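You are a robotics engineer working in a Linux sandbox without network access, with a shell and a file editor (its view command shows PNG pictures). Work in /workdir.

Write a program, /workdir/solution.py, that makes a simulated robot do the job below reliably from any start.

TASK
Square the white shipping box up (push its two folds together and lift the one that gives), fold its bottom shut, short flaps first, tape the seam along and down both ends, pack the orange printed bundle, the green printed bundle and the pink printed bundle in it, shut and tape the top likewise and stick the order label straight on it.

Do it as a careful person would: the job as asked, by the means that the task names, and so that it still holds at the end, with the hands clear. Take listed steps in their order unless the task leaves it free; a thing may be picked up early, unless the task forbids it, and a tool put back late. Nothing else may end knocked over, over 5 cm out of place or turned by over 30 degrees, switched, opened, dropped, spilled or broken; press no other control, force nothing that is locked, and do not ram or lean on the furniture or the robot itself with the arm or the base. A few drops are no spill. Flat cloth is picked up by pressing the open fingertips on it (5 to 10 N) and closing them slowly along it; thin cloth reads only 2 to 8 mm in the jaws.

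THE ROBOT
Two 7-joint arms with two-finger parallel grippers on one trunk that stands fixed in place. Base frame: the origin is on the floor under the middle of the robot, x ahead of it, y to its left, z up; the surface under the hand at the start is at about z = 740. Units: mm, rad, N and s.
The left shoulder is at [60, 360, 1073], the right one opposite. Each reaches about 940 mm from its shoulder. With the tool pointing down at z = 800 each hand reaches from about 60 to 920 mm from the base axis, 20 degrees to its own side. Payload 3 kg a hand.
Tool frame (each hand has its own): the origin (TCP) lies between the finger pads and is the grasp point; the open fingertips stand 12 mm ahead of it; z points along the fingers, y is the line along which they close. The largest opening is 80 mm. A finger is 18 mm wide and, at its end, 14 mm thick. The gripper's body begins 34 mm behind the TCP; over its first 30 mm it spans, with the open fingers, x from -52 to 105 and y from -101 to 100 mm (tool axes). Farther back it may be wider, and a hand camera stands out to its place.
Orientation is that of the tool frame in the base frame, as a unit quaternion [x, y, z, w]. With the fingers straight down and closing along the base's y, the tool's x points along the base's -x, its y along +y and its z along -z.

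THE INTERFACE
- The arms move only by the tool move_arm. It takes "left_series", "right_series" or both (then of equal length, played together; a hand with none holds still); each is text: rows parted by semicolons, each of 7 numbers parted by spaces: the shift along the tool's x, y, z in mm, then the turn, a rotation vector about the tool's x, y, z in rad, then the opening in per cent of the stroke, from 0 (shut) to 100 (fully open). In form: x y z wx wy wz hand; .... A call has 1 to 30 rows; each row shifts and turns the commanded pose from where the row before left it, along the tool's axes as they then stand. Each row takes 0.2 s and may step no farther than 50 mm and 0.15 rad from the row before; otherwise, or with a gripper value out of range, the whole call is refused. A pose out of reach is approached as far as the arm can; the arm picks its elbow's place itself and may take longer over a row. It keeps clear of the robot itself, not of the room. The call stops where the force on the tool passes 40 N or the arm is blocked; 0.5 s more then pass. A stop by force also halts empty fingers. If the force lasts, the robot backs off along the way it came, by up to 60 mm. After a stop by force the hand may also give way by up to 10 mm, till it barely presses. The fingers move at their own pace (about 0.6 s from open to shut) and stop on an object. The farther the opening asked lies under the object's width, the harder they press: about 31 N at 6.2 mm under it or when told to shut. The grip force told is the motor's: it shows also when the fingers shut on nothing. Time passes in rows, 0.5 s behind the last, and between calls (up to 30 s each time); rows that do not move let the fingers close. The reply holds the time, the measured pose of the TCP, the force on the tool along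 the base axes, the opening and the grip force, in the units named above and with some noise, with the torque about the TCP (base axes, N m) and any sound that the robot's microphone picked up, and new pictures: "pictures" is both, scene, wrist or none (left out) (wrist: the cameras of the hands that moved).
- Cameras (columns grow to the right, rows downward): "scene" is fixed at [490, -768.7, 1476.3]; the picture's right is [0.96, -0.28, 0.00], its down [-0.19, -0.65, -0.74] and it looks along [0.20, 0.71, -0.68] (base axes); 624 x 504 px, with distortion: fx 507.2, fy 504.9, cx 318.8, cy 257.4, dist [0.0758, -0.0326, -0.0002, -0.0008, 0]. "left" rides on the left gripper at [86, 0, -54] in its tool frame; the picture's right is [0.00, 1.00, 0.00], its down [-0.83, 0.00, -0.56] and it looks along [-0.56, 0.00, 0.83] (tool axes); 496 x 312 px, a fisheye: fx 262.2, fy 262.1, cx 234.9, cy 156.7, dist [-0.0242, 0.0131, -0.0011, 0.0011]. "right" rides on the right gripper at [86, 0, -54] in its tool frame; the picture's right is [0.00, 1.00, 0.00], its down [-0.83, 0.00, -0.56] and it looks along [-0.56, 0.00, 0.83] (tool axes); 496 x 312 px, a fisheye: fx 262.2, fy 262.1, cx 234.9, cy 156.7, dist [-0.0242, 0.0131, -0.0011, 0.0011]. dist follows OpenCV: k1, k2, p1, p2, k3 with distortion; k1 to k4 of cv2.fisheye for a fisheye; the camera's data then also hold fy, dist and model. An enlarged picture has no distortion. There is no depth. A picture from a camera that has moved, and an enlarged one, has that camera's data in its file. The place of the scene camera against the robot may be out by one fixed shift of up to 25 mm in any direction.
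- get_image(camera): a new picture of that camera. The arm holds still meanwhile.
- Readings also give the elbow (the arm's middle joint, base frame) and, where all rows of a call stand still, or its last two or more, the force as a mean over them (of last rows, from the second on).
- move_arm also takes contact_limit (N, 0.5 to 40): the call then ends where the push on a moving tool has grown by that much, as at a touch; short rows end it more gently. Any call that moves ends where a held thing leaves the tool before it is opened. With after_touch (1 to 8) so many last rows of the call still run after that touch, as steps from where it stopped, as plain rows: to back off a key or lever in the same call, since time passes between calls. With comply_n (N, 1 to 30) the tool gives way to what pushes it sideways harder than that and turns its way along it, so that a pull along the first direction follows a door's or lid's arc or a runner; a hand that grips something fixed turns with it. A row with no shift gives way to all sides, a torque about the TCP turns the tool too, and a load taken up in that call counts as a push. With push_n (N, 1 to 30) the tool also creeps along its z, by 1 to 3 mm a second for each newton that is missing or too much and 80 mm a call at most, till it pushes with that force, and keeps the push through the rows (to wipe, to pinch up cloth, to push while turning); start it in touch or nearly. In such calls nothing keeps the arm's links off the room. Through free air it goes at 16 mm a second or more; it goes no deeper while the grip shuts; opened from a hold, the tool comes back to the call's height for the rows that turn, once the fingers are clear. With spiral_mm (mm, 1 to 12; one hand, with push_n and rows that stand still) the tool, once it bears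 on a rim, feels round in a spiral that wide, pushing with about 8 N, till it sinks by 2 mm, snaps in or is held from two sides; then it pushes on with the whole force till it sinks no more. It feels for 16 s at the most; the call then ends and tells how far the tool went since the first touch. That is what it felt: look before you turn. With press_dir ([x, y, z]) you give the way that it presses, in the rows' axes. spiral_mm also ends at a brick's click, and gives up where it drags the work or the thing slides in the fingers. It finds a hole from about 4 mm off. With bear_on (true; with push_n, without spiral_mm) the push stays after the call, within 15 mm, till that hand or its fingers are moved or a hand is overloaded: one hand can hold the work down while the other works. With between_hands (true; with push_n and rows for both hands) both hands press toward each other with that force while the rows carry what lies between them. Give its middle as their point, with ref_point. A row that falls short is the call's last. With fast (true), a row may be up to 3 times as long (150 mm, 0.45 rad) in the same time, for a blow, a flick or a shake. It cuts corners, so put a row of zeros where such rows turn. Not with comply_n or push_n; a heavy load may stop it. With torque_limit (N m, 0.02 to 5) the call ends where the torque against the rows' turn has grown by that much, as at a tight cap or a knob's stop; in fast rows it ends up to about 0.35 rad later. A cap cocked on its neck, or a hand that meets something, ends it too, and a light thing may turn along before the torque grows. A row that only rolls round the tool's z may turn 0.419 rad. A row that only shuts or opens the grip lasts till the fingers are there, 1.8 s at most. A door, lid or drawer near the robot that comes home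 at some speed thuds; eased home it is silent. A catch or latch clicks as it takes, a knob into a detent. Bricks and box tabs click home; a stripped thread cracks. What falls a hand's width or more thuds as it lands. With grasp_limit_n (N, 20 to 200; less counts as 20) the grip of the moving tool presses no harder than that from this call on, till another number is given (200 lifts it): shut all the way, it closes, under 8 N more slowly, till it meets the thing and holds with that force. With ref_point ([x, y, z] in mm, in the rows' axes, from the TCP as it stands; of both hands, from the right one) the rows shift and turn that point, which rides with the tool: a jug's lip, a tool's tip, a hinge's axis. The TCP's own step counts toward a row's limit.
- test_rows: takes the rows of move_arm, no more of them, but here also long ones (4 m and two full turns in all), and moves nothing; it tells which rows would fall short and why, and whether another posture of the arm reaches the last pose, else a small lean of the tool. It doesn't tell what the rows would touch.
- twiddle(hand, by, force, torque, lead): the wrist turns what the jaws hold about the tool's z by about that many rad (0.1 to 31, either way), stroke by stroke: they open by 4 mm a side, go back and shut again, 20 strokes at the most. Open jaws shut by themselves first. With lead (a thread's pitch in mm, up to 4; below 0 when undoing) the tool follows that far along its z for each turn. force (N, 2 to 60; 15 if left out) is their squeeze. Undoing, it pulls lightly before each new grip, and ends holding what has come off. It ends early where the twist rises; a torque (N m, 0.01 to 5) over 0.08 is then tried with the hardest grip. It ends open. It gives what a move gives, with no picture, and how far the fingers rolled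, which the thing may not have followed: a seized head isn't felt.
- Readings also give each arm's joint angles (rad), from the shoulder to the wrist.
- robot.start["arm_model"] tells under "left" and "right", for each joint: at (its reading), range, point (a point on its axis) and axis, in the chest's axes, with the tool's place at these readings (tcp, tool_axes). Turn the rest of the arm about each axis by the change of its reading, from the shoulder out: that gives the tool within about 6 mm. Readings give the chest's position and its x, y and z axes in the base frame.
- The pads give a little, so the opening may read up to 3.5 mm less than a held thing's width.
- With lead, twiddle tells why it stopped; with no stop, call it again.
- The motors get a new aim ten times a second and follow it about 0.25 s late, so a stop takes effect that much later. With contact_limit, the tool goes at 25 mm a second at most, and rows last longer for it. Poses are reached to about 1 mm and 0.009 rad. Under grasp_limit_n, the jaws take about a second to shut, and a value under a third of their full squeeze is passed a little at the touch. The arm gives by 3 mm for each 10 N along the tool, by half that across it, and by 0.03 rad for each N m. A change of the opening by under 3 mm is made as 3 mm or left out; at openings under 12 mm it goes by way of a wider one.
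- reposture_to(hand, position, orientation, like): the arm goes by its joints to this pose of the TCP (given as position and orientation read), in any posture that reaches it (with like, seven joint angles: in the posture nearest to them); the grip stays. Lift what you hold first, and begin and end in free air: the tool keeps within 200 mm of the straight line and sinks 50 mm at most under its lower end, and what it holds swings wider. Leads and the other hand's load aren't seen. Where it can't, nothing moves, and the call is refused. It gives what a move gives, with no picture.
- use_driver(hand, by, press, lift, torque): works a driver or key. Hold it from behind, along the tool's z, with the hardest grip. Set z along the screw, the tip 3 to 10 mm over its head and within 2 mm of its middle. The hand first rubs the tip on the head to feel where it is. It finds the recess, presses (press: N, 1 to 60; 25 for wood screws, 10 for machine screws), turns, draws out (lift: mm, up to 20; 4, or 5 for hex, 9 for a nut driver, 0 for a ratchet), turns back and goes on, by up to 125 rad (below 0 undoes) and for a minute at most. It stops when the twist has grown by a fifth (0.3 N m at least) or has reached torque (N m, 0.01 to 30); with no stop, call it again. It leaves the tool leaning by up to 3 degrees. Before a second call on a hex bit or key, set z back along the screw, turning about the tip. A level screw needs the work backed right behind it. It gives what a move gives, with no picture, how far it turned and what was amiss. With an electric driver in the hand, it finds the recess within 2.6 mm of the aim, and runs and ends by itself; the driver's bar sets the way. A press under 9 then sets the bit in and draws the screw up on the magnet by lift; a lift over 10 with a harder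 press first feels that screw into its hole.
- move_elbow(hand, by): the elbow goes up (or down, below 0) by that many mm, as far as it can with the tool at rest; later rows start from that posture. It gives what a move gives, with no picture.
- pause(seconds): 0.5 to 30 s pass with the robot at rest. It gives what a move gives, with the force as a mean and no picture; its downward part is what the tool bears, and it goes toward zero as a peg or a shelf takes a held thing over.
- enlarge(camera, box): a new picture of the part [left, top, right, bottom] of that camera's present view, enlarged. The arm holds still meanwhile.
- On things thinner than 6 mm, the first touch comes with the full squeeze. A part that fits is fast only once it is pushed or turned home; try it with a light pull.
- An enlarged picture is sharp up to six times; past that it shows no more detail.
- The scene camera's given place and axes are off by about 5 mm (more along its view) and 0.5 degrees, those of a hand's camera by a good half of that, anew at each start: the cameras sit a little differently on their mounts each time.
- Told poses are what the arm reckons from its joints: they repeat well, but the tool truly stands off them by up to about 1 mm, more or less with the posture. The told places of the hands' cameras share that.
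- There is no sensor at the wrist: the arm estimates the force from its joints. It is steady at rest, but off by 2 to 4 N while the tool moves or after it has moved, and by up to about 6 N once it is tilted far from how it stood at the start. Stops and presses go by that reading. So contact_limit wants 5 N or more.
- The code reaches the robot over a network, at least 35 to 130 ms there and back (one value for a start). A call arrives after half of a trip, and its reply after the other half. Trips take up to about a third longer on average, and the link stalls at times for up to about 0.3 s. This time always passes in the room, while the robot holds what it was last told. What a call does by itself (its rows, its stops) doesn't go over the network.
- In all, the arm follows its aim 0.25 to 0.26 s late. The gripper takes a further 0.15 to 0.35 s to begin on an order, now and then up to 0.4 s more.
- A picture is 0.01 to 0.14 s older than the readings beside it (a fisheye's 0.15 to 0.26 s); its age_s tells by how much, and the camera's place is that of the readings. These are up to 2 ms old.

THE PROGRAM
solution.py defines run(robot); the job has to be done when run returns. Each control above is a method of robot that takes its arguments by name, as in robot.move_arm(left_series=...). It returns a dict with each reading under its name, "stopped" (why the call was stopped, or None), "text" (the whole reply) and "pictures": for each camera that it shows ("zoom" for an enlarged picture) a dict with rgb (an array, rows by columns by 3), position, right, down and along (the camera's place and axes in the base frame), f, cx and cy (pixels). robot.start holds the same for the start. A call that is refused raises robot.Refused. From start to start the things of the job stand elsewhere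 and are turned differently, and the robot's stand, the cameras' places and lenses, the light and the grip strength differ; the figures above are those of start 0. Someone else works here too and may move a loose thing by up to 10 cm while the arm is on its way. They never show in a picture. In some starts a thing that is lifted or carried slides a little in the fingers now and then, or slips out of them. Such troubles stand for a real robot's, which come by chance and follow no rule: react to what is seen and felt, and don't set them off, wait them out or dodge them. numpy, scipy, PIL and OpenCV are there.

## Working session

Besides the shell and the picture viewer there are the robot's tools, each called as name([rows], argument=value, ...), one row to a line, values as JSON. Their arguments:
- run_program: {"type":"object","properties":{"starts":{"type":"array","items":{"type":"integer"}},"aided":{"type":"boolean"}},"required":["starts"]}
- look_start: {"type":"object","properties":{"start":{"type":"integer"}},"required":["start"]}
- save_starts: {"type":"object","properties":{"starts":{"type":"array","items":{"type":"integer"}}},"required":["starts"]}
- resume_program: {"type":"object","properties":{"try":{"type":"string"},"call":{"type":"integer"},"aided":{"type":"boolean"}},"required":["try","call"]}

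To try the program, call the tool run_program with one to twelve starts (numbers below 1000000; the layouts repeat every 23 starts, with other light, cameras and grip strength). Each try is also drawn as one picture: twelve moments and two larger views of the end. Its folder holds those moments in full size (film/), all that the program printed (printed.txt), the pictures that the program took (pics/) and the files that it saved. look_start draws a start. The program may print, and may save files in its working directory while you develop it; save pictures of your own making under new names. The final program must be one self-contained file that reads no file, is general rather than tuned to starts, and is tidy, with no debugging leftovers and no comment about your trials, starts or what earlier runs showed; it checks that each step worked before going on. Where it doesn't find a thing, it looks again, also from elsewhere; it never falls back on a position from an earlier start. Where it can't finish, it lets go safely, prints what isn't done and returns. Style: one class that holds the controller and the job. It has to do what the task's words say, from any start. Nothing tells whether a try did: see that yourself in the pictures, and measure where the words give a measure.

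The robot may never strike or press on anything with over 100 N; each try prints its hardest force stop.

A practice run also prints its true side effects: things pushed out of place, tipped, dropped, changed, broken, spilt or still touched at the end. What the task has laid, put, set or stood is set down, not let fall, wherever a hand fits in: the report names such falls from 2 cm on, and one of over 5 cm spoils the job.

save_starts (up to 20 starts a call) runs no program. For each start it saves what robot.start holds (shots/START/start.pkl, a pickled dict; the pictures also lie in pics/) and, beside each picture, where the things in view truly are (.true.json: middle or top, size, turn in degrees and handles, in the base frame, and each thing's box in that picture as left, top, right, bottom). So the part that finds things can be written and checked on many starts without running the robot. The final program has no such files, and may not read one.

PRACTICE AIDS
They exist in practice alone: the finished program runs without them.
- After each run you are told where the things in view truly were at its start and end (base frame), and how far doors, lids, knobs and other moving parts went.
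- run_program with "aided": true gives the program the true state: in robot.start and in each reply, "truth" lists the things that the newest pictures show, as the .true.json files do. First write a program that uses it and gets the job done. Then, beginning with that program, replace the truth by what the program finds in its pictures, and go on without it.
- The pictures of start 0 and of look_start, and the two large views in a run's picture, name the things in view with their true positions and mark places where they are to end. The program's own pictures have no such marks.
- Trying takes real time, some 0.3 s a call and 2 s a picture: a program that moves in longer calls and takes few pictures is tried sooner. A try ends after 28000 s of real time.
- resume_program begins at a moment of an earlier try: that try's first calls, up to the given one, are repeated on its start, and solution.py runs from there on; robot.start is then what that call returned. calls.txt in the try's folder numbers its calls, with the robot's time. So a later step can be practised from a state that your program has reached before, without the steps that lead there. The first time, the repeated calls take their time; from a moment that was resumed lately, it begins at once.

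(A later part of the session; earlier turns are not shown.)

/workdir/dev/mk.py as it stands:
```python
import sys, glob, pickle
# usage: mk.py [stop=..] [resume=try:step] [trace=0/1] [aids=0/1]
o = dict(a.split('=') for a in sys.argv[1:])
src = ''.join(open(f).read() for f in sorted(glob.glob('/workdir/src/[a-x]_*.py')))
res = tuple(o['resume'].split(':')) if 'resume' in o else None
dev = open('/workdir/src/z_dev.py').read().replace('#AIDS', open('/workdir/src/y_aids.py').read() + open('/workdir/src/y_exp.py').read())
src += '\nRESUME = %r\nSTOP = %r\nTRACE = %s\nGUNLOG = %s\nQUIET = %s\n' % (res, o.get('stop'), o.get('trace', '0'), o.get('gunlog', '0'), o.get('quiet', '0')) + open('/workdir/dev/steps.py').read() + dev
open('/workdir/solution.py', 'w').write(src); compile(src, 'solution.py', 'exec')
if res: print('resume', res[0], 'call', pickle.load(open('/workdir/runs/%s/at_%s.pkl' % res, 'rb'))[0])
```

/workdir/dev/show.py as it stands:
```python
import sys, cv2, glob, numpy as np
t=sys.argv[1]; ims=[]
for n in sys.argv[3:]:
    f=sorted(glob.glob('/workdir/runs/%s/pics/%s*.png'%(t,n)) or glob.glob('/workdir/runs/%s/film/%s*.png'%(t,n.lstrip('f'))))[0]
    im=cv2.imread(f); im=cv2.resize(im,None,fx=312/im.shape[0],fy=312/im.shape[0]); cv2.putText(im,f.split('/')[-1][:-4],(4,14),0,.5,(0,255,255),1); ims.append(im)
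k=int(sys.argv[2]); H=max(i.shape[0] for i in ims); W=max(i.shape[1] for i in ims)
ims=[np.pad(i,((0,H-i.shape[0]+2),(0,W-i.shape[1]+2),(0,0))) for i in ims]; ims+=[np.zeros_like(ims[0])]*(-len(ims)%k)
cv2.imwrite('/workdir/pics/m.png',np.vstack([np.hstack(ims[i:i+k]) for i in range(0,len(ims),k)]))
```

```bash
cd /workdir && cat src/d_look.py
```

```text
    # ------------------------------------------------------------ looking

    def look(self, *hands):
        """Take new pictures with these hands."""
        self.pictures = []
        for hand in hands or HANDS:
            picture = self.note(self.robot.get_image(camera=hand))['pictures'][hand]
            place = picture['position'] + self.mounts[hand] @ view(picture)
            self.pictures.append({**picture, 'position': place, 'tones': tones(picture['rgb'])})

    def find(self, model, spot, spans, step=8.0, shape=(0.0, 0.0)):
        """Fit a model to the last pictures; return its spot, its shape and how well it matches."""
        pose, quality = fit(self.pictures, model, [*spot, 0.0, shape[0]], [*spans, 0.0, shape[1]], step)
        return pose[:3], pose[4], quality

    def calibrate(self, hand):
        """Find how the camera sits on its mount from where it sees the open fingers."""
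        self.look(hand)
        place, rotation = self.pose(hand)
        guess = [*place[:2], bearing(-rotation[:, 0]), place[2], self.width(hand)]
        pose, quality = fit(self.pictures, pads_model, guess, [10.0, 10.0, 0.0, 10.0, 0.0], 2.0)
        if quality > 0.7:
            self.mounts[hand] += view(self.pictures[0]) @ (place - pose[[0, 1, 3]])

    def locate(self, name, guess, spans):
        """Note where a thing lies if the last pictures show it near a guess; tell whether they do."""
        for model, least in THINGS[name][0]:
            spot, _, quality = self.find(model, guess, spans)
            if quality >= least:
                self.things[name] = spot
                return True
        return False

    def search(self, names, *hands):
        """Look over the table from one place after another until these things are found; return those that are not."""
        for ahead, aside, height in (520.0, 300.0, 1130.0), (680.0, 240.0, 1090.0), (600.0, 450.0, 1060.0):
            if names:
                lookouts = {hand: ([ahead, SIDE[hand] * aside, height], downward(-X)) for hand in hands}
                self.travel(height, **lookouts, settle=1)
                self.look(*hands)
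                names = [name for name in names if not self.locate(name, *THINGS[name][1:])]
        return names

    def survey(self):
        """Find the table's edge and everything on the table."""
        for hand in HANDS:
            self.calibrate(hand)
        self.go_home()
        missing = self.search(list(THINGS), *HANDS)
        if missing:
            raise RuntimeError('not found: ' + ', '.join(missing))
        self.table_edge = self.find(table_model, (550.0, 0.0, 0.0), (90.0, 0.0, 0.0))[0][0]
        self.box = self.find(flat_model, (720.0, 0.0, -90.0), (130.0, 220.0, 28.0), 12.0)[0]
        self.look_at_box('flat')

    def look_at(self, name, height):
        """Find a thing on the table anew from right above it, following it if it has been moved."""
        hands = HANDS if name in COLOURS else ['right']
        for _ in range(4):
            guess = self.things[name]
            hand = max(hands, key=lambda each: SIDE[each] * guess[1])
            self.travel(height, **{hand: (axes(guess)[0] - 50.0 * (name != 'gun') * X, downward(-X))}, settle=1)
            self.look(hand)
            found = self.locate(name, guess, (136.0, 136.0, THINGS[name][2][2]))
            if found and np.linalg.norm((self.things[name] - guess)[:2]) < 40.0:
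                return
            self.go_home(hand)
            for hand in hands:
                if not found:
                    found = not self.search([name], hand)
                    self.go_home(hand)
            if not found:
                break
        raise RuntimeError('not found: ' + name)

    def look_at_box(self, *states):
        """Find the box from above, and which of these states it is in."""
        height, wider = max(STATES[state][4] for state in states), 0.0
        for _ in range(4):
            centre, u, n = axes(self.box)
            side, apart = (-u, 160.0) if self.box[2] < -55.0 else (n, 85.0)
            self.hover(centre, side, apart + 20.0 * wider, min(1190.0, height + 40.0 * wider))
            self.look()
            found = []
            for state in states:
                model, *shape, least, _ = STATES[state]
                spans = np.array([110.0, 110.0, 16.0]) + wider * np.array([30.0, 30.0, 12.0])
                spot, corner, quality = self.find(model, self.box, spans, 10.0, shape)
                if quality >= least:
                    found.append((quality, state, spot, corner))
            if not found:
                wider += 1.0
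                continue
            _, self.state, self.box, self.corner = max(found, key=lambda each: each[0])
            if np.linalg.norm(self.box[:2] - centre[:2]) < 50.0:
                return
        raise RuntimeError('the box is not seen as ' + ' or '.join(states))

    def watch_box(self, hand):
        """Look at the box from the side with a free hand, and follow it if it has been moved."""
        centre, _, n = axes(self.box, 1130.0)
        self.travel(1130.0, **{hand: (centre + 215.0 * SIDE[hand] * n, downward(SIDE[hand] * n, 12.0))}, settle=1)
        self.look(hand)
        spot, _, quality = self.find(STATES[self.state][0], self.box, (110.0, 110.0, 16.0), 10.0, (self.corner, 0.0))
        self.log('box', quality, spot - self.box)
        if quality > 0.5 and np.linalg.norm((spot - self.box)[:2]) > 6.0:
            self.box = spot

    def sees_box(self, state, otherwise):
        self.look_at_box(state, otherwise)
        return self.state == state

    def sees_open_sleeve(self):
        return self.sees_box('sleeve', 'flat') and self.corner > 60.0

    def look_at_held_flaps(self, end):
        """See that the long flaps lie shut under the left hand, and where the box now stands."""
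        centre, u, n = axes(self.box, CREASES[end][1] + 190.0)
        self.move(right=(centre + 55.0 * u - 85.0 * n, downward(-n)), settle=1)
        self.look('right')
        spot, _, quality = self.find(shut_model, self.box, (25.0, 25.0, 8.0), 6.0, (CREASES[end][1] + CARD / 2, 0.0))
        self.log('held flaps', quality, spot - self.box)
        if quality < 0.45:
            raise RuntimeError('the long flaps are not shut')
        self.box = spot

    def sees_gun_below(self):
        """From just over the handle, see that the gun still lies where it was found."""
        self.look('right')
        spot, _, quality = self.find(gun_model, self.things['gun'], (24.0, 24.0, 8.0), 4.0)
        self.log('below', quality, spot - self.things['gun'])
        return quality > 0.45 and np.all(np.abs(spot - self.things['gun']) < [9.0, 7.0, 4.0])

    def sees_gun_at(self, place):
        self.look_at('gun', 1030.0)
        self.log('back', self.things['gun'] - place)
        return np.all(np.abs(self.things['gun'] - place) < [12.0, 12.0, 6.0])

    def sees_label_on_feeder(self):
        self.look('right')
        quality = self.find(label_model, self.things['label'], (12.0, 12.0, 6.0), 6.0)[2]
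        self.log('feeder', quality)
        return quality > 0.6

    def label_on_box(self):
        """How well the last pictures show the label over the tape, and how far it is turned against the box."""
        centre, _, n = axes(self.box)
        guess = (*(centre - LABEL_ASIDE * n)[:2], self.box[2])
        spot, _, quality = self.find(stuck_label_model, guess, (40.0, 16.0, 12.0), 4.0)
        self.log('label', quality, spot - self.box)
        self.log_label()
        return quality, abs(spot[2] - self.box[2])

    def sees_label_straight(self):
        self.go_home()
        self.look_at_box('top shut')
        quality, askew = self.label_on_box()
        return quality > 0.6 and askew < 5.0

    def sees_tape(self, end):
        quality = self.find(tape_model, self.box, (0.0, 12.0, 4.0), 4.0, (CREASES[end][1] + CARD / 2, 0.0))[2]
        self.log('tape', quality)
        return quality > 0.75

    def faces_in_box(self):
        """The colours of the end caps that the last pictures show in the box, and 'plain' for an overturned bundle."""
        centre, u, n = axes(self.box, FLOOR + 35.0)
        along, aside = np.r_[-132:-98, 98:132], np.r_[-84:84]
        points = centre + along[:, None, None] * u + aside[:, None] * n
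        faces = {colour for colour, picture in product(COLOURS, self.pictures)
                 if np.sum(sample(picture, colour, points) > 0.6) > 250}
        for (width, height), layers in (SECTIONS[0], 1), (SECTIONS[0], 2), (SECTIONS[1], 1):
            model = partial(overturned_model, width, FLOOR + layers * height)
            if self.find(model, self.box, (30.0, 60.0, 12.0), 6.0)[2] > 0.5:
                faces.add('plain')
        return faces

    def sees_in_box(self, faces):
        self.look_at_box('spread')
        self.log_box(faces)
        return bool(faces & self.faces_in_box())

    def sees_bundles_covered(self):
        return not self.sees_in_box(set(COLOURS))

    def look_at_held_bundle(self, hand, colour):
        """Let the other hand see how the bundle sits in the fingers, and where the box stands under it."""
        self.watch_box(HANDS[hand == 'left'])
        if not self.section(hand):
            raise RuntimeError('the %s bundle has slipped' % colour)
        (place, rotation), picture = self.pose(hand), self.pictures[0]
        middle, lying = self.held[0] @ self.held[1], rotation @ self.held[1]
        seen = {**picture, 'position': (picture['position'] - place) @ lying,
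                **{axis: picture[axis] @ lying for axis in ('right', 'down', 'along')}}
        model = partial(held_model, colour, *self.section(hand), middle)
        (along, *_, pitch), quality = fit([seen], model, (0.0, 0.0, 0.0, 0.0, 10.0), (36.0, 0.0, 0.0, 0.0, 24.0), 6.0)
        self.log('held', quality, along, pitch)
        if quality < 0.18:
            raise RuntimeError('the %s bundle is not seen in the hand' % colour)
        self.held = self.held[1] @ (turn(Y, pitch) @ middle + along * X), self.held[1] @ turn(Y, pitch)
```

```bash
cd /workdir && python3 dev/show.py 108_start56 3 106 111 120 f09 f10 f11 && cp pics/m.png pics/m56.png && python3 dev/show.py 108_start61 3 110 119 128 137 f10 f11; sed -n 98,156p runs/108_start61/calls.txt | sed 's/ s move_arm//' | tr '\n' ';'
```

```text
98 294.1;99 300.0;100 302.1;101 303.3;102 304.4;103 306.6;104 310.1;105 310.2 s get_image;106 313.6;107 319.6;108 321.7;109 322.9;110 324.1;111 326.2;112 329.8;113 329.8 s get_image;114 331.6;115 332.8;116 332.9 s get_image;117 335.7;118 337.6;119 339.8;120 341.8;121 348.4;122 355.2;123 357.3;124 359.3;125 360.6;126 362.6;127 364.2;128 365.7;129 367.3;130 368.9;131 371.8;132 377.0;133 378.1;134 379.3;135 380.4;136 381.6;137 382.8;138 383.9;139 385.1;140 386.6;141 388.4;142 392.2;143 394.3;144 400.9;145 403.7;146 404.4;147 411.0;148 417.6;149 422.3;150 424.1;151 426.2;152 428.0;153 430.9;154 432.5;155 435.4 s reposture_to;156 436.9 s reposture_to;
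```

View /workdir/pics/m56.png

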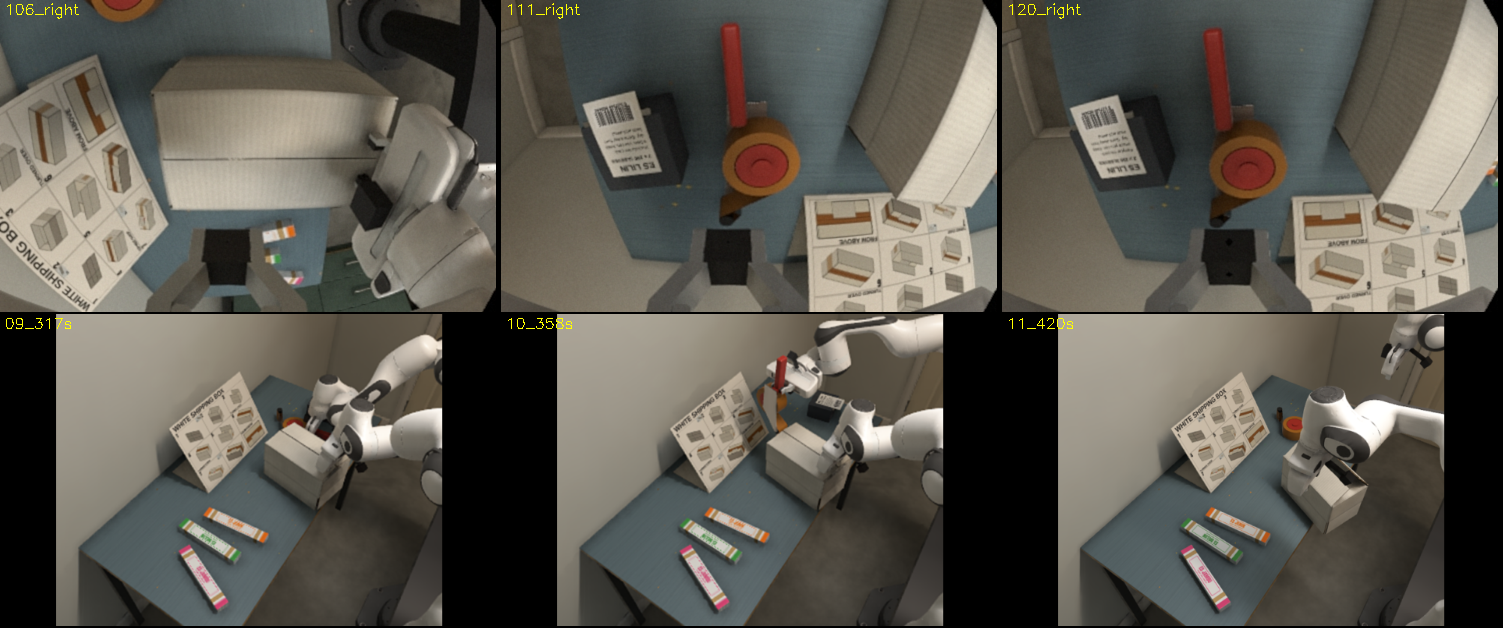

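View /workdir/pics/m.png

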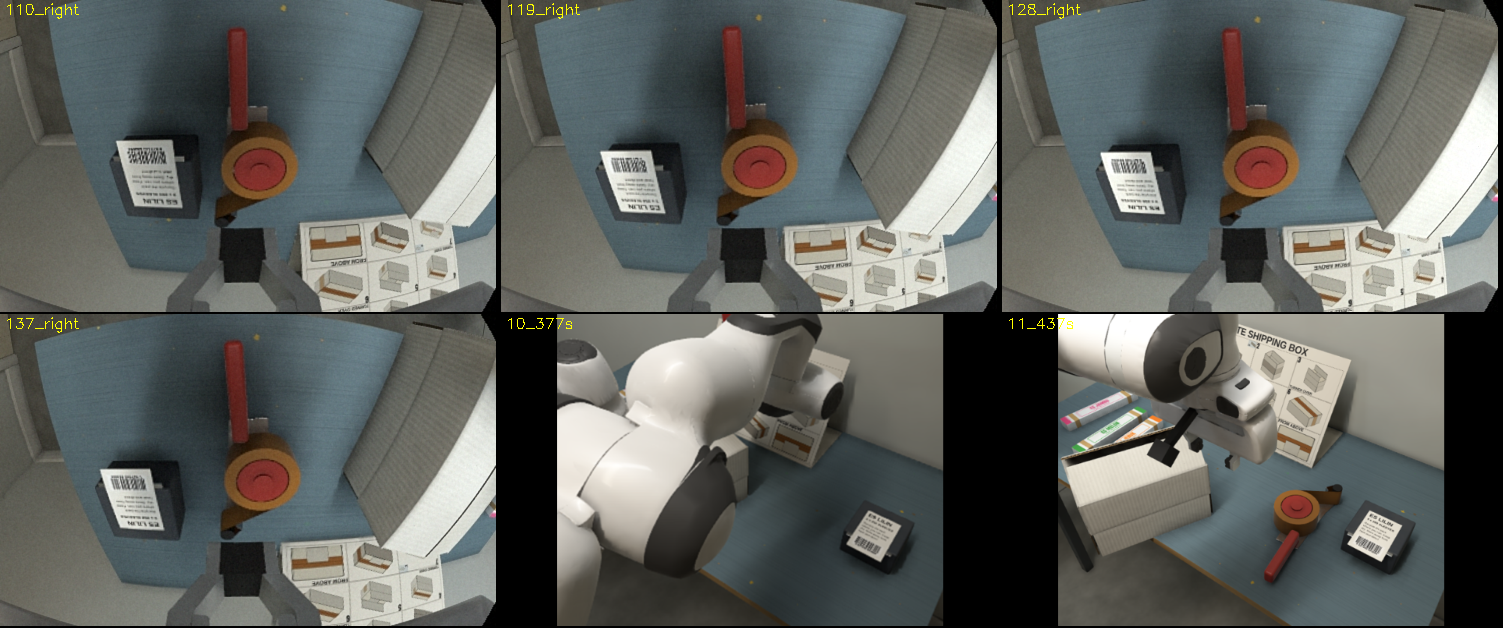

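```bash
cd /workdir && python3 dev/mk.py stop=flip quiet=1; for s in 43 44 45 46 47 48 49 50 51 52; do grep -o "far .*cut at [0-9]*" runs/106_start$s/detail.txt | cut -c1-200; done; python3 dev/show.py 108_start55 3 110 119 173 178 180 182 f09 f10 f11;  sed -n 98,159p runs/108_start55/calls.txt | sed 's/ s move_arm//' | tr '\n' ';'
```

```text
far -8 -2.12 0.70 rrr; crept 0.13 7.90; rr; rrrrrr; near 5 7.02 -42.23 rr; cut at 38
far -8 -4.25 0.66 rrr; crept 2.46 8.40; rr; rrrrr; near 9 8.70 -42.27 rr; cut at 38
far -8 -4.25 0.63 rrr; crept 1.28 7.40; rr; rrrrrr; near 9 6.64 -42.99 rr; cut at 38
far -4 -6.38 0.78 rrr; crept 2.09 8.30; rr; rrrrrr; near 3 7.98 -44.62 rr; cut at 38
far -8 -6.38 0.78 rrr; crept 1.33 9.00; rr; rrrrrr; near 3 7.37 -45.55 rr; cut at 38
far -8 -6.38 0.90 rrr; crept 2.48 6.80; rr; rrrrrr; near 5 7.83 -45.72 rrsnapr; cut at 38
far -8 -2.12 0.65 rrr; crept 2.30 6.60; rr; rrrrrr; near 7 6.77 -43.64 rr; cut at 38
far -8 -6.38 0.97 rrr; crept 2.42 7.40; rr; rrrrrr; near 5 7.67 -43.89 rr; cut at 38
far -8 -2.12 0.85 rrr; crept 1.91 8.80; rr; rrrrrr; near 9 6.99 -43.23 rr; cut at 38
far -8 -4.25 0.89 rrr; crept 1.21 6.70; rr; rrrrrr; near 3 6.83 -43.61 rr; cut at 38
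far -8 -6.38 0.82 rrr; crept 1.19 6.60; rr; rrrrrr; near 5 6.13 -44.84 rr; cut at 38
far -8 -6.38 1.03 rrr; crept 1.89 7.50; rr; rrrrrr; near 5 6.69 -44.08 rr; cut at 38
far -8 -2.12 0.99 rrr; crept 1.40 9.10; rr; rrrrr; near 5 6.29 -42.74 rr; cut at 40
far -2 0.00 0.72 rrr; crept -0.77 8.90; rr; rrrrrr; near 5 8.58 -44.03 rr; cut at 40
far -8 -2.12 0.87 rrr; crept 2.15 6.40; rr; rrrrr; near 9 6.21 -43.74 rr; cut at 38
far -6 -2.12 0.90 rrr; crept 1.68 7.10; rr; rrrrrr; near 5 6.99 -44.84 rr; cut at 38
far -8 0.00 0.81 rrr; crept -0.87 8.10; rr; rrrrrr; near 7 7.03 -43.92 rr; cut at 38
far -8 -2.12 0.77 rrr; crept 0.64 7.00; rr; rrrrrr; near 7 8.98 -43.71 rr; cut at 38
far -8 -4.25 0.80 rrr; crept 4.43 6.40; rr; rrrrr; near 9 5.36 -42.15 rr; cut at 38
far -4 -4.25 0.62 rrr; crept 2.88 6.00; rr; rrrrrr; near 7 10.16 -43.58 rrsnapr; cut at 38
98 291.6;99 293.6;100 293.6 s get_image;101 296.4;102 298.4;103 300.5;104 302.5;105 309.1;106 315.7;107 317.8;108 319.8;109 321.1;110 323.1;111 324.6;112 327.6;113 332.6;114 333.7;115 334.9;116 336.1;117 337.2;118 338.8;119 340.5;120 344.3;121 346.4;122 353.0;123 355.7;124 360.3;125 361.8;126 363.0;127 364.1;128 365.3;129 368.4;130 371.8;131 373.4;132 374.5;133 377.3;134 379.6;135 380.6;136 383.9 s reposture_to;137 388.1;138 388.9;139 395.6;140 402.1;141 403.6;142 405.7;143 406.5;144 408.0;145 408.1 s get_image;146 409.4;147 410.9 s reposture_to;148 412.0;149 412.1 s get_image;150 414.8;151 414.8 s get_image;152 417.8;153 417.8 s get_image;154 419.4;155 420.6 s reposture_to;156 422.6;157 423.3;158 424.1 s reposture_to;159 424.9 s reposture_to;
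```

run_program(starts=[55,56,61], aided=true)

```text
start 55: the program ran to its end; ended at 420 s after 153 calls; force stops 0; side effects: none; picture: runs/109_start55/film.png
truly, at the start (base frame, mm): orange printed bundle middle [728.0, 265.0, 754.0], turned 1.0 degrees; white shipping box inside top [663.0, 70.0, 823.0], turned -90.0 degrees; green printed bundle middle [734.0, 340.0, 754.0], turned -1.0 degrees; pink printed bundle middle [740.0, 415.0, 754.0], turned 0.0 degrees; order label middle [773.0, -465.0, 815.0], turned -90.0 degrees; white shipping box back bottom flap middle [617.0, -90.0, 751.0], turned to 0.0 degrees (shut 90.0, open 0.0); white shipping box right bottom flap middle [621.0, -145.0, 745.0], turned to -0.0 degrees (shut 90.0, open 0.0); white shipping box back wall middle [703.0, -90.0, 751.0], turned to 178.0 degrees (shut 90.0, open 0.0); white shipping box right wall middle [703.0, -145.0, 745.0], turned to 2.0 degrees (shut 90.0, open 0.0); white shipping box back top flap middle [789.0, -90.0, 751.0], turned to 0.0 degrees (shut 90.0, open 0.0); white shipping box right top flap middle [785.0, -145.0, 745.0], turned to -0.0 degrees (shut 90.0, open 0.0); white shipping box front bottom flap middle [617.0, 70.0, 742.0], turned to 0.0 degrees (shut 90.0, open 0.0); red tape gun middle [742.0, -326.0, 769.0], turned 2.0 degrees; white shipping box left bottom flap middle [621.0, 125.0, 748.0], turned to 0.0 degrees (shut 90.0, open 0.0); white shipping box front top flap middle [789.0, 70.0, 742.0], turned to 0.0 degrees (shut 90.0, open 0.0); white shipping box left wall middle [703.0, 125.0, 748.0], turned to 2.0 degrees (shut 90.0, open 0.0)
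truly, at the end (base frame, mm): white shipping box middle [640.0, -112.0, 866.0], turned -11.0 degrees; orange printed bundle middle [728.0, 265.0, 754.0], turned 1.0 degrees; white shipping box inside top [655.0, -32.0, 906.0], turned -11.0 degrees; green printed bundle middle [734.0, 340.0, 754.0], turned -1.0 degrees; pink printed bundle middle [740.0, 415.0, 754.0], turned 0.0 degrees; order label middle [773.0, -465.0, 815.0], turned -90.0 degrees; white shipping box back bottom flap middle [667.0, 8.0, 913.0], turned to 89.3 degrees (shut 90.0, open 0.0); white shipping box front bottom flap middle [648.0, -72.0, 913.0], turned to 89.2 degrees (shut 90.0, open 0.0); white shipping box left bottom flap middle [563.0, -15.0, 907.0], turned to 92.1 degrees (shut 90.0, open 0.0); white shipping box right bottom flap middle [752.0, -50.0, 905.0], turned to 94.4 degrees (shut 90.0, open 0.0); white shipping box back wall middle [674.0, 48.0, 866.0], turned to 91.3 degrees (shut 90.0, open 0.0); white shipping box left wall middle [523.0, -6.0, 866.0], turned to 88.7 degrees (shut 90.0, open 0.0); white shipping box right wall middle [792.0, -58.0, 866.0], turned to 88.7 degrees (shut 90.0, open 0.0); white shipping box back top flap middle [674.0, 48.0, 780.0], turned to 0.4 degrees (shut 90.0, open 0.0); white shipping box front top flap middle [640.0, -111.0, 780.0], turned to 0.9 degrees (shut 90.0, open 0.0); white shipping box left top flap middle [523.0, -6.0, 784.0], turned to 0.0 degrees (shut 90.0, open 0.0)
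truly, parts that move: white shipping box back bottom flap turns from 90 (shut) to 0 (open) degrees: 0 at the start, -0.4 to 90.5 on the way, 89.3 at the end; white shipping box right bottom flap turns from 90 (shut) to 0 (open) degrees: -0 at the start, -0 to 155.1 on the way, 94.4 at the end; white shipping box back wall turns from 90 (shut) to 0 (open) degrees: 178 at the start, 45 to 178 on the way, 91.3 at the end; white shipping box right wall turns from 90 (shut) to 0 (open) degrees: 2 at the start, 2 to 135 on the way, 88.7 at the end; white shipping box back top flap turns from 90 (shut) to 0 (open) degrees: 0 at the start, -0.3 to 0.7 on the way, 0.4 at the end; white shipping box right top flap turns from 90 (shut) to 0 (open) degrees: -0 at the start, -0 to -0 on the way, -0 at the end; white shipping box front bottom flap turns from 90 (shut) to 0 (open) degrees: 0 at the start, -0.3 to 90.4 on the way, 89.2 at the end; white shipping box left bottom flap turns from 90 (shut) to 0 (open) degrees: 0 at the start, 0 to 151.7 on the way, 92.1 at the end

start 56: the program ran to its end; ended at 426 s after 152 calls; force stops 0; side effects: none; picture: runs/109_start56/film.png
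truly, at the start (base frame, mm): white shipping box middle [728.0, 143.0, 742.0], turned -99.0 degrees; orange printed bundle middle [744.0, 346.0, 754.0], turned -174.0 degrees; white shipping box inside top [689.0, 150.0, 823.0], turned -99.0 degrees; green printed bundle middle [785.0, 444.0, 754.0], turned -1.0 degrees; pink printed bundle middle [719.0, 562.0, 754.0], turned 160.0 degrees; order label middle [756.0, -412.0, 815.0], turned -81.0 degrees; white shipping box back bottom flap middle [617.0, -1.0, 751.0], turned to 0.0 degrees (shut 90.0, open 0.0); white shipping box right bottom flap middle [612.0, -56.0, 745.0], turned to -0.0 degrees (shut 90.0, open 0.0); white shipping box back wall middle [702.0, -15.0, 751.0], turned to 178.0 degrees (shut 90.0, open 0.0); white shipping box front bottom flap middle [642.0, 157.0, 742.0], turned to 0.0 degrees (shut 90.0, open 0.0); white shipping box left bottom flap middle [655.0, 211.0, 748.0], turned to 0.0 degrees (shut 90.0, open 0.0); white shipping box back top flap middle [787.0, -28.0, 751.0], turned to 0.0 degrees (shut 90.0, open 0.0); white shipping box left wall middle [737.0, 198.0, 748.0], turned to 2.0 degrees (shut 90.0, open 0.0)
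truly, at the end (base frame, mm): white shipping box middle [643.0, -71.0, 866.0], turned -10.0 degrees; orange printed bundle middle [744.0, 346.0, 754.0], turned -174.0 degrees; white shipping box inside top [656.0, 10.0, 906.0], turned -10.0 degrees; green printed bundle middle [785.0, 444.0, 754.0], turned -1.0 degrees; pink printed bundle middle [719.0, 562.0, 754.0], turned 160.0 degrees; order label middle [756.0, -412.0, 815.0], turned -81.0 degrees; white shipping box back bottom flap middle [667.0, 50.0, 913.0], turned to 88.8 degrees (shut 90.0, open 0.0); white shipping box front bottom flap middle [649.0, -31.0, 913.0], turned to 88.7 degrees (shut 90.0, open 0.0); white shipping box left bottom flap middle [563.0, 25.0, 906.0], turned to 93.6 degrees (shut 90.0, open 0.0); white shipping box back wall middle [674.0, 90.0, 866.0], turned to 91.5 degrees (shut 90.0, open 0.0); white shipping box right bottom flap middle [753.0, -6.0, 905.0], turned to 94.4 degrees (shut 90.0, open 0.0); white shipping box left wall middle [524.0, 33.0, 866.0], turned to 88.5 degrees (shut 90.0, open 0.0); white shipping box right wall middle [793.0, -14.0, 866.0], turned to 88.5 degrees (shut 90.0, open 0.0); white shipping box back top flap middle [674.0, 89.0, 780.0], turned to 0.5 degrees (shut 90.0, open 0.0); white shipping box front top flap middle [643.0, -70.0, 780.0], turned to 1.0 degrees (shut 90.0, open 0.0); white shipping box left top flap middle [524.0, 33.0, 784.0], turned to 0.0 degrees (shut 90.0, open 0.0)
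truly, parts that move: white shipping box back bottom flap turns from 90 (shut) to 0 (open) degrees: 0 at the start, 0 to 90.5 on the way, 88.8 at the end; white shipping box right bottom flap turns from 90 (shut) to 0 (open) degrees: -0 at the start, -0 to 155.1 on the way, 94.4 at the end; white shipping box back wall turns from 90 (shut) to 0 (open) degrees: 178 at the start, 45 to 178 on the way, 91.5 at the end; white shipping box front bottom flap turns from 90 (shut) to 0 (open) degrees: 0 at the start, -0.3 to 90.5 on the way, 88.7 at the end; white shipping box left bottom flap turns from 90 (shut) to 0 (open) degrees: 0 at the start, 0 to 153.9 on the way, 93.6 at the end; white shipping box back top flap turns from 90 (shut) to 0 (open) degrees: 0 at the start, -0.2 to 0.6 on the way, 0.5 at the end; white shipping box left wall turns from 90 (shut) to 0 (open) degrees: 2 at the start, 2 to 135 on the way, 88.5 at the end; white shipping box left top flap turns from 90 (shut) to 0 (open) degrees: 0 at the start, 0 to 0 on the way, 0 at the end

start 61: the program ran to its end; ended at 442 s after 160 calls; force stops 0; side effects: none; picture: runs/109_start61/film.png
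truly, at the start (base frame, mm): white shipping box middle [703.0, 20.0, 742.0], turned -90.0 degrees; orange printed bundle middle [728.0, 215.0, 754.0], turned 1.0 degrees; white shipping box inside top [663.0, 20.0, 823.0], turned -90.0 degrees; green printed bundle middle [734.0, 290.0, 754.0], turned -1.0 degrees; pink printed bundle middle [794.0, 407.0, 754.0], turned -10.0 degrees; order label middle [773.0, -515.0, 815.0], turned -90.0 degrees; white shipping box back wall middle [703.0, -140.0, 751.0], turned to 178.0 degrees (shut 90.0, open 0.0); white shipping box back bottom flap middle [617.0, -140.0, 751.0], turned to 0.0 degrees (shut 90.0, open 0.0); white shipping box right bottom flap middle [621.0, -195.0, 745.0], turned to -0.0 degrees (shut 90.0, open 0.0); white shipping box right wall middle [703.0, -195.0, 745.0], turned to 2.0 degrees (shut 90.0, open 0.0); white shipping box back top flap middle [789.0, -140.0, 751.0], turned to 0.0 degrees (shut 90.0, open 0.0); white shipping box right top flap middle [785.0, -195.0, 745.0], turned to -0.0 degrees (shut 90.0, open 0.0); white shipping box left bottom flap middle [621.0, 75.0, 748.0], turned to 0.0 degrees (shut 90.0, open 0.0); white shipping box front bottom flap middle [617.0, 20.0, 742.0], turned to 0.0 degrees (shut 90.0, open 0.0); white shipping box left wall middle [703.0, 75.0, 748.0], turned to 2.0 degrees (shut 90.0, open 0.0); red tape gun middle [742.0, -376.0, 769.0], turned 2.0 degrees
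truly, at the end (base frame, mm): white shipping box middle [636.0, -150.0, 866.0], turned -14.0 degrees; orange printed bundle middle [728.0, 215.0, 754.0], turned 1.0 degrees; white shipping box inside top [656.0, -71.0, 906.0], turned -14.0 degrees; green printed bundle middle [734.0, 290.0, 754.0], turned -1.0 degrees; pink printed bundle middle [794.0, 407.0, 754.0], turned -10.0 degrees; order label middle [773.0, -515.0, 815.0], turned -90.0 degrees; white shipping box front bottom flap middle [646.0, -111.0, 915.0], turned to 86.4 degrees (shut 90.0, open 0.0); white shipping box back bottom flap middle [668.0, -32.0, 914.0], turned to 86.8 degrees (shut 90.0, open 0.0); white shipping box left bottom flap middle [563.0, -48.0, 906.0], turned to 93.0 degrees (shut 90.0, open 0.0); white shipping box right bottom flap middle [750.0, -95.0, 905.0], turned to 94.1 degrees (shut 90.0, open 0.0); white shipping box back wall middle [678.0, 8.0, 866.0], turned to 90.7 degrees (shut 90.0, open 0.0); white shipping box left wall middle [524.0, -37.0, 866.0], turned to 89.3 degrees (shut 90.0, open 0.0); white shipping box right wall middle [789.0, -105.0, 866.0], turned to 89.3 degrees (shut 90.0, open 0.0); white shipping box front top flap middle [636.0, -150.0, 780.0], turned to 1.2 degrees (shut 90.0, open 0.0); white shipping box back top flap middle [678.0, 8.0, 780.0], turned to 0.4 degrees (shut 90.0, open 0.0); white shipping box left top flap middle [524.0, -37.0, 784.0], turned to 0.0 degrees (shut 90.0, open 0.0)
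truly, parts that move: white shipping box back wall turns from 90 (shut) to 0 (open) degrees: 178 at the start, 45 to 178 on the way, 90.7 at the end; white shipping box back bottom flap turns from 90 (shut) to 0 (open) degrees: 0 at the start, -0.3 to 90.5 on the way, 86.8 at the end; white shipping box right bottom flap turns from 90 (shut) to 0 (open) degrees: -0 at the start, -0 to 154.7 on the way, 94.1 at the end; white shipping box right wall turns from 90 (shut) to 0 (open) degrees: 2 at the start, 2 to 135 on the way, 89.3 at the end; white shipping box back top flap turns from 90 (shut) to 0 (open) degrees: 0 at the start, -0.1 to 0.6 on the way, 0.4 at the end; white shipping box right top flap turns from 90 (shut) to 0 (open) degrees: -0 at the start, -0 to -0 on the way, 0 at the end; white shipping box left bottom flap turns from 90 (shut) to 0 (open) degrees: 0 at the start, 0 to 153 on the way, 93 at the end; white shipping box front bottom flap turns from 90 (shut) to 0 (open) degrees: 0 at the start, 0 to 90.5 on the way, 86.4 at the end
gun v12 0.99 [ 637. -382.    2.] MOVED [  8.4 -15.4   0.3]
```

View /workdir/pics/m.png

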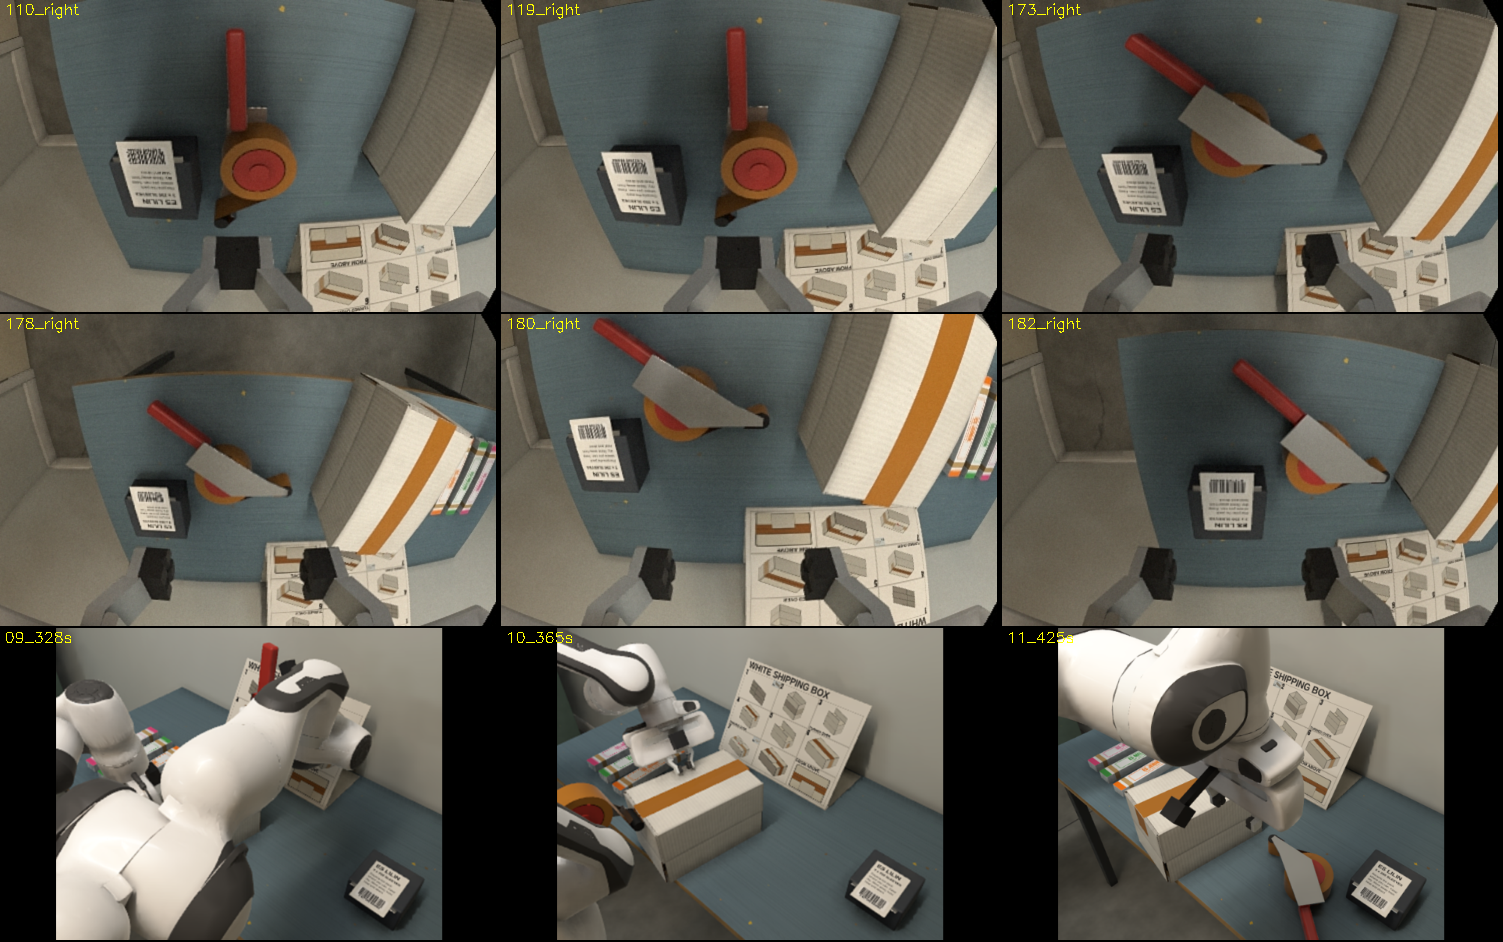

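```bash
cd /workdir && cat src/y_aids.py dev/steps.py dev/mk.py; for s in 55 56 61; do grep -o "far .*cut at [0-9]*" runs/109_start$s/detail.txt | cut -c1-200; grep -i "gun" runs/109_start$s/detail.txt | cut -c1-220; done; cat dev/lib.py
```

```text
    def look(s, *hands):
        s.T = {}; super().look(*hands); s.k += 1; s.qs = []
        import sys; tag = sys._getframe(1).f_code.co_name.replace('look_at_', '')
        pickle.dump(dict(pictures={h: {k: v for k, v in p.items() if k != 'tones'} for h, p in zip(hands or HANDS, s.pictures)}, truth=s.T, held=s.held, things=s.things,
                         reading={k: v for k, v in s.reading.items() if k not in ('pictures', 'arm_model')}, box=s.box), open('v%02d_%s.pkl' % (s.k, tag), 'wb'))
    def find(s, *a, **k):
        r = super().find(*a, **k); s.qs.append('%.2f' % r[2]); return r
    def true_corner(s):
        for n, k in (('left wall', 1), ('right wall', 1), ('back wall', -1)):
            t = s.T.get('white shipping box ' + n)
            if t: return t['now'] if k > 0 else 180 - t['now']
    def err(s, name):
        t = s.T.get({'gun': 'red tape gun', 'label': 'order label'}.get(name, name + ' printed bundle'))
        if not t: return s.things[name].round()
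        e = s.things[name] - [*(t['handles'][0] if name == 'gun' else t['centre'])[:2], t['yaw'] + 90 * (name == 'label')]; e[2] = (e[2] + 90) % 180 - 90
        return 'e%s' % e.round().astype(int)
    def search(s, names, *a):
        try: return super().search(names, *a)
        finally: print('   search v%d' % s.k, *s.qs, *[s.err(n) for n in names if n in s.things])
    def look_at(s, name, *a):
        g = s.things[name].copy()
        try: super().look_at(name, *a)
        finally: print('   %s v%d' % (name, s.k), *s.qs, s.err(name), 'MOVED %s' % (s.things[name] - g) if np.abs(s.things[name] - g)[:2].max() > 12 else '')
    def look_at_box(s, *states):
        g = s.box.copy()
        try: super().look_at_box(*states)
        finally: print('   %s v%d' % (s.state, s.k), *s.qs, s.box, 'd%s' % (s.box - g).round().astype(int), 'c%.0f' % (s.corner or 0), s.true_corner() if s.state in ('sleeve', 'upturned', 'half shut') else '', brief(s.T.values()) if s.state in ('half shut', 'spread') and 0 else '')
    def log_gun(s):
        if s.held is not None: s.T = {}; s.note(s.robot.get_image(camera='scene')); s.gun_in_hand(True)
    last = np.zeros(6)
    def gun_in_hand(s, changes=False):
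        t = s.T.get('red tape gun')
        if t:
            p, R = s.pose('right'); Q = s.held[1].T @ R.T; now = np.r_[Q @ (np.array(t['handles'][0]) - p) + GUN_GRIP, Q @ (np.array(t['centre']) - p) + GUN_GRIP - [93, 18, 0]]
            if not changes or np.abs(now - s.last).max() > 2.5: s.last = now; print('   gun in hand #%d t%.0f' % (s.robot.n, s.reading['time']), now.round().astype(int), 'g%.0f' % s.reading['right_gripper_force'], s.reading['right_ft_torque'], s.force('right'), p.astype(int))
    def look_at_held_bundle(s, hand, colour):
        h = s.held
        try: super().look_at_held_bundle(hand, colour)
        finally:
            p, R = s.pose(hand); t = s.T.get(colour + ' printed bundle')
            if t: print(' true slip', h[1].T @ (R.T @ (np.array(t['centre']) - p) - h[0]), t['tilt'])
    def log_label(s):
        t = s.T.get('order label'); c, u, n = axes(s.box)
        if t: print('   label at', round((t['centre'] - c) @ u), round((t['centre'] - c) @ n), t['centre'][2], t['yaw'] + 90 - s.box[2], t['tilt'])
    def faces_in_box(s):
        s.qs = []; r = super().faces_in_box(); print('    faces', r, *s.qs); return r
    def log_box(s, colour):
        c, u, n = axes(s.box)
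        print('    ', [(t['name'][0], round((t['centre'] - c) @ u), round((t['centre'] - c) @ n), t['centre'][2], round(t['yaw'] - s.box[2]), t['tilt']) for t in s.T.values() if 'bundle' in t['name'] and np.linalg.norm((t['centre'] - c)[:2]) < 150])
NAMES = 'survey open tip short carry long tape1 flip splay orange green pink shorts top tape2 label home'.split()
STEPS = [(name, lambda s, i=i: s.steps()[i][1]()) for i, name in enumerate(NAMES)]
import sys, glob, pickle
# usage: mk.py [stop=..] [resume=try:step] [trace=0/1] [aids=0/1]
o = dict(a.split('=') for a in sys.argv[1:])
src = ''.join(open(f).read() for f in sorted(glob.glob('/workdir/src/[a-x]_*.py')))
res = tuple(o['resume'].split(':')) if 'resume' in o else None
dev = open('/workdir/src/z_dev.py').read().replace('#AIDS', open('/workdir/src/y_aids.py').read() + open('/workdir/src/y_exp.py').read())
src += '\nRESUME = %r\nSTOP = %r\nTRACE = %s\nGUNLOG = %s\nQUIET = %s\n' % (res, o.get('stop'), o.get('trace', '0'), o.get('gunlog', '0'), o.get('quiet', '0')) + open('/workdir/dev/steps.py').read() + dev
open('/workdir/solution.py', 'w').write(src); compile(src, 'solution.py', 'exec')
if res: print('resume', res[0], 'call', pickle.load(open('/workdir/runs/%s/at_%s.pkl' % res, 'rb'))[0])
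far -8 -2.12 0.82 rrr; crept 1.33 8.60; rr; rrrrrr; near 7 5.70 -43.86 rr; cut at 38
   gun v11 1.00 [ 648. -345.    2.] 
   gun v12 1.00 [ 632. -319.    3.] 
 below 0.75 [-1.9 -0.5 -0.4]; far -8 -2.12 0.82 rrr; crept 1.33 8.60; rr; rrrrrr; near 7 5.70 -43.86 rr; cut at 38;   gun v14 1.00 e[-1  1  0] 
far -8 -2.12 0.78 rrr; crept 2.89 7.10; rr; rrrrrr; near 9 5.76 -43.85 rr; cut at 38
   gun v11 1.00 [ 686. -271.    5.] 
   gun v12 1.00 e[-2 -1  0] 
 below 0.78 [0.9 0.4 0. ]; far -8 -2.12 0.78 rrr; crept 2.89 7.10; rr; rrrrrr; near 9 5.76 -43.85 rr; cut at 38;   gun in hand #140 t396 [ 0  4 -1  1 -3  1] g22 [0.06, 0.21, 0.15] [-1.  -0.6 -5.2] [ 544   28 1159]
   gun v14 1.00 e[-3 -1  0] 
far -8 -6.38 0.75 rrr; crept 7.83 8.30; rr; rrrrrr; near 9 6.63 -43.29 rr; cut at 38
   gun v11 1.00 [ 648. -398.    2.] 
   gun v12 0.99 [ 637. -382.    2.] MOVED [  8.4 -15.4   0.3]
   gun v13 1.00 [ 627. -376.    2.] 
 below 0.77 [-0.8  1.5 -0.2]; far -8 -6.38 0.75 rrr; crept 7.83 8.30; rr; rrrrrr; near 9 6.63 -43.29 rr; cut at 38;   gun in hand #148 t411 [ 2  3  0  4 -3  2] g21 [0.14, -0.05, -0.45] [-5.   4.5 -4.8] [ 545  -43 1164]
   gun v15 0.99 e[-1 -2  1] 
import glob, pickle, json, time, sys
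src=''.join(open(f).read() for f in sorted(glob.glob('/workdir/src/[a-x]_*.py')))
exec(compile(src,'src','exec'))
np.set_printoptions(precision=2, suppress=True, linewidth=200)
def shot(i):
    s=pickle.load(open(f'/workdir/shots/{i}/start.pkl','rb')); T={}
    for cam in ('scene','left','right'):
        j=json.load(open(f'/workdir/shots/{i}/pics/000_{cam}.true.json'))
        for t in (j if isinstance(j,list) else j['things']): T[t['name']]=t
    return s,T
def ortho(c, spot, z, hu, hn, k=2., tone=None):
    o,u,n=axes(spot,z)
    a=np.arange(-hu,hu,1/k); b=np.arange(hn,-hn,-1/k)
    P=o+a[None,:,None]*u+b[:,None,None]*n
    x,y=project(c,P)
    return cv2.remap(c['rgb'] if tone is None else c['tones'][tone],x.astype(np.float32),y.astype(np.float32),cv2.INTER_CUBIC)
def load(f): return pickle.load(open(sorted(glob.glob('/workdir/runs/'+f))[0],'rb'))
def ticks(im,k=2.):
    im=np.ascontiguousarray(im[:,:,::-1]); h,w=im.shape[:2]
    for a in range(-300,301,10):
        L=12 if a%50==0 else 5
        cv2.line(im,(int(w/2+a*k),0),(int(w/2+a*k),L),(0,255,255),1); cv2.line(im,(0,int(h/2+a*k)),(L,int(h/2+a*k)),(0,255,255),1)
    cv2.drawMarker(im,(w//2,h//2),(0,255,255),cv2.MARKER_CROSS,8)
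    return im
def mont(ims,k,out='/workdir/pics/m.png'):
    H=max(i.shape[0] for i in ims); W=max(i.shape[1] for i in ims)
    ims=[np.pad(i,((0,H-i.shape[0]+2),(0,W-i.shape[1]+2),(0,0))) for i in ims]; ims+=[np.zeros_like(ims[0])]*(-len(ims)%k)
    cv2.imwrite(out,np.vstack([np.hstack(ims[i:i+k]) for i in range(0,len(ims),k)]))
def prep(c, off=None):
    c=dict(c); c['tones']=tones(c['rgb']); c['position']=np.array(c['position'],float)
    if off is not None: c['position']=c['position']+np.array([c['right'],c['down'],c['along']]).T@off
    return c
def calib(c, p, R, w):
    c=prep(c); yaw=bearing(-R[:,0])
    pose,q=fit([c],lambda _:pads_model(w),[p[0],p[1],yaw,p[2],0],[10,10,0,10,0],2.0)
    d=p-pose[[0,1,3]]
    return np.array([c['right'],c['down'],c['along']])@d,q
def calibs(s):
    return {h:calib(s['pictures'][h],np.array(s[h+'_position']),Rotation.from_quat(s[h+'_orientation']).as_matrix(),s[h+'_width']) for h in HANDS}
def draw(c,model,pose,k=1):
    im=cv2.resize(np.ascontiguousarray(c['rgb'][:,:,::-1]),None,fx=k,fy=k,interpolation=cv2.INTER_CUBIC)
    for _,P,_ in model:
        x,y=project(c,P@turn(Z,pose[2]).T+[pose[0],pose[1],pose[3]])
        for a,b in zip(x,y): cv2.circle(im,(int((a+.5)*k),int((b+.5)*k)),1,(0,255,255),-1)
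    return im
def truths(T):
    o={}
    for c in COLOURS:
        t=T.get(c+' printed bundle')
        if t: o[c]=np.array([*t['centre'][:2],t['yaw']])
    t=T.get('red tape gun')
    if t: o['gun']=np.array([*t['handles'][0][:2],t['yaw']])
    t=T.get('order label')
    if t: o['label']=np.array([*t['centre'][:2],t['yaw']+90])
    t=T.get('white shipping box inside')
    if t: c, u, n = axes([*t['top'][:2], t['yaw']]); o['flat']=np.array([*(c + 80 * u + 40 * n)[:2], t['yaw']])
    return o
def builder(k): return {'gun':gun_model,'label':label_model,'flat':flat_model}.get(k, lambda _:bundle_model(k,768.,0))
def err(p,t): e=p[:3]-t[:3]; e[2]=(e[2]+90)%180-90; return e
_C={}
def cal(i):
    if i not in _C: _C[i]=calibs(shot(i)[0])
    return _C[i]
def pic(t, n):
    f=sorted(glob.glob('/workdir/runs/%s/pics/%03d_*.png'%(t,n)))[0]; c=json.load(open(f[:-4]+'.json'))
    c={k:np.array(v) if isinstance(v,list) else v for k,v in c.items()}; c['rgb']=cv2.imread(f)[:,:,::-1].copy(); return prep(c)
```

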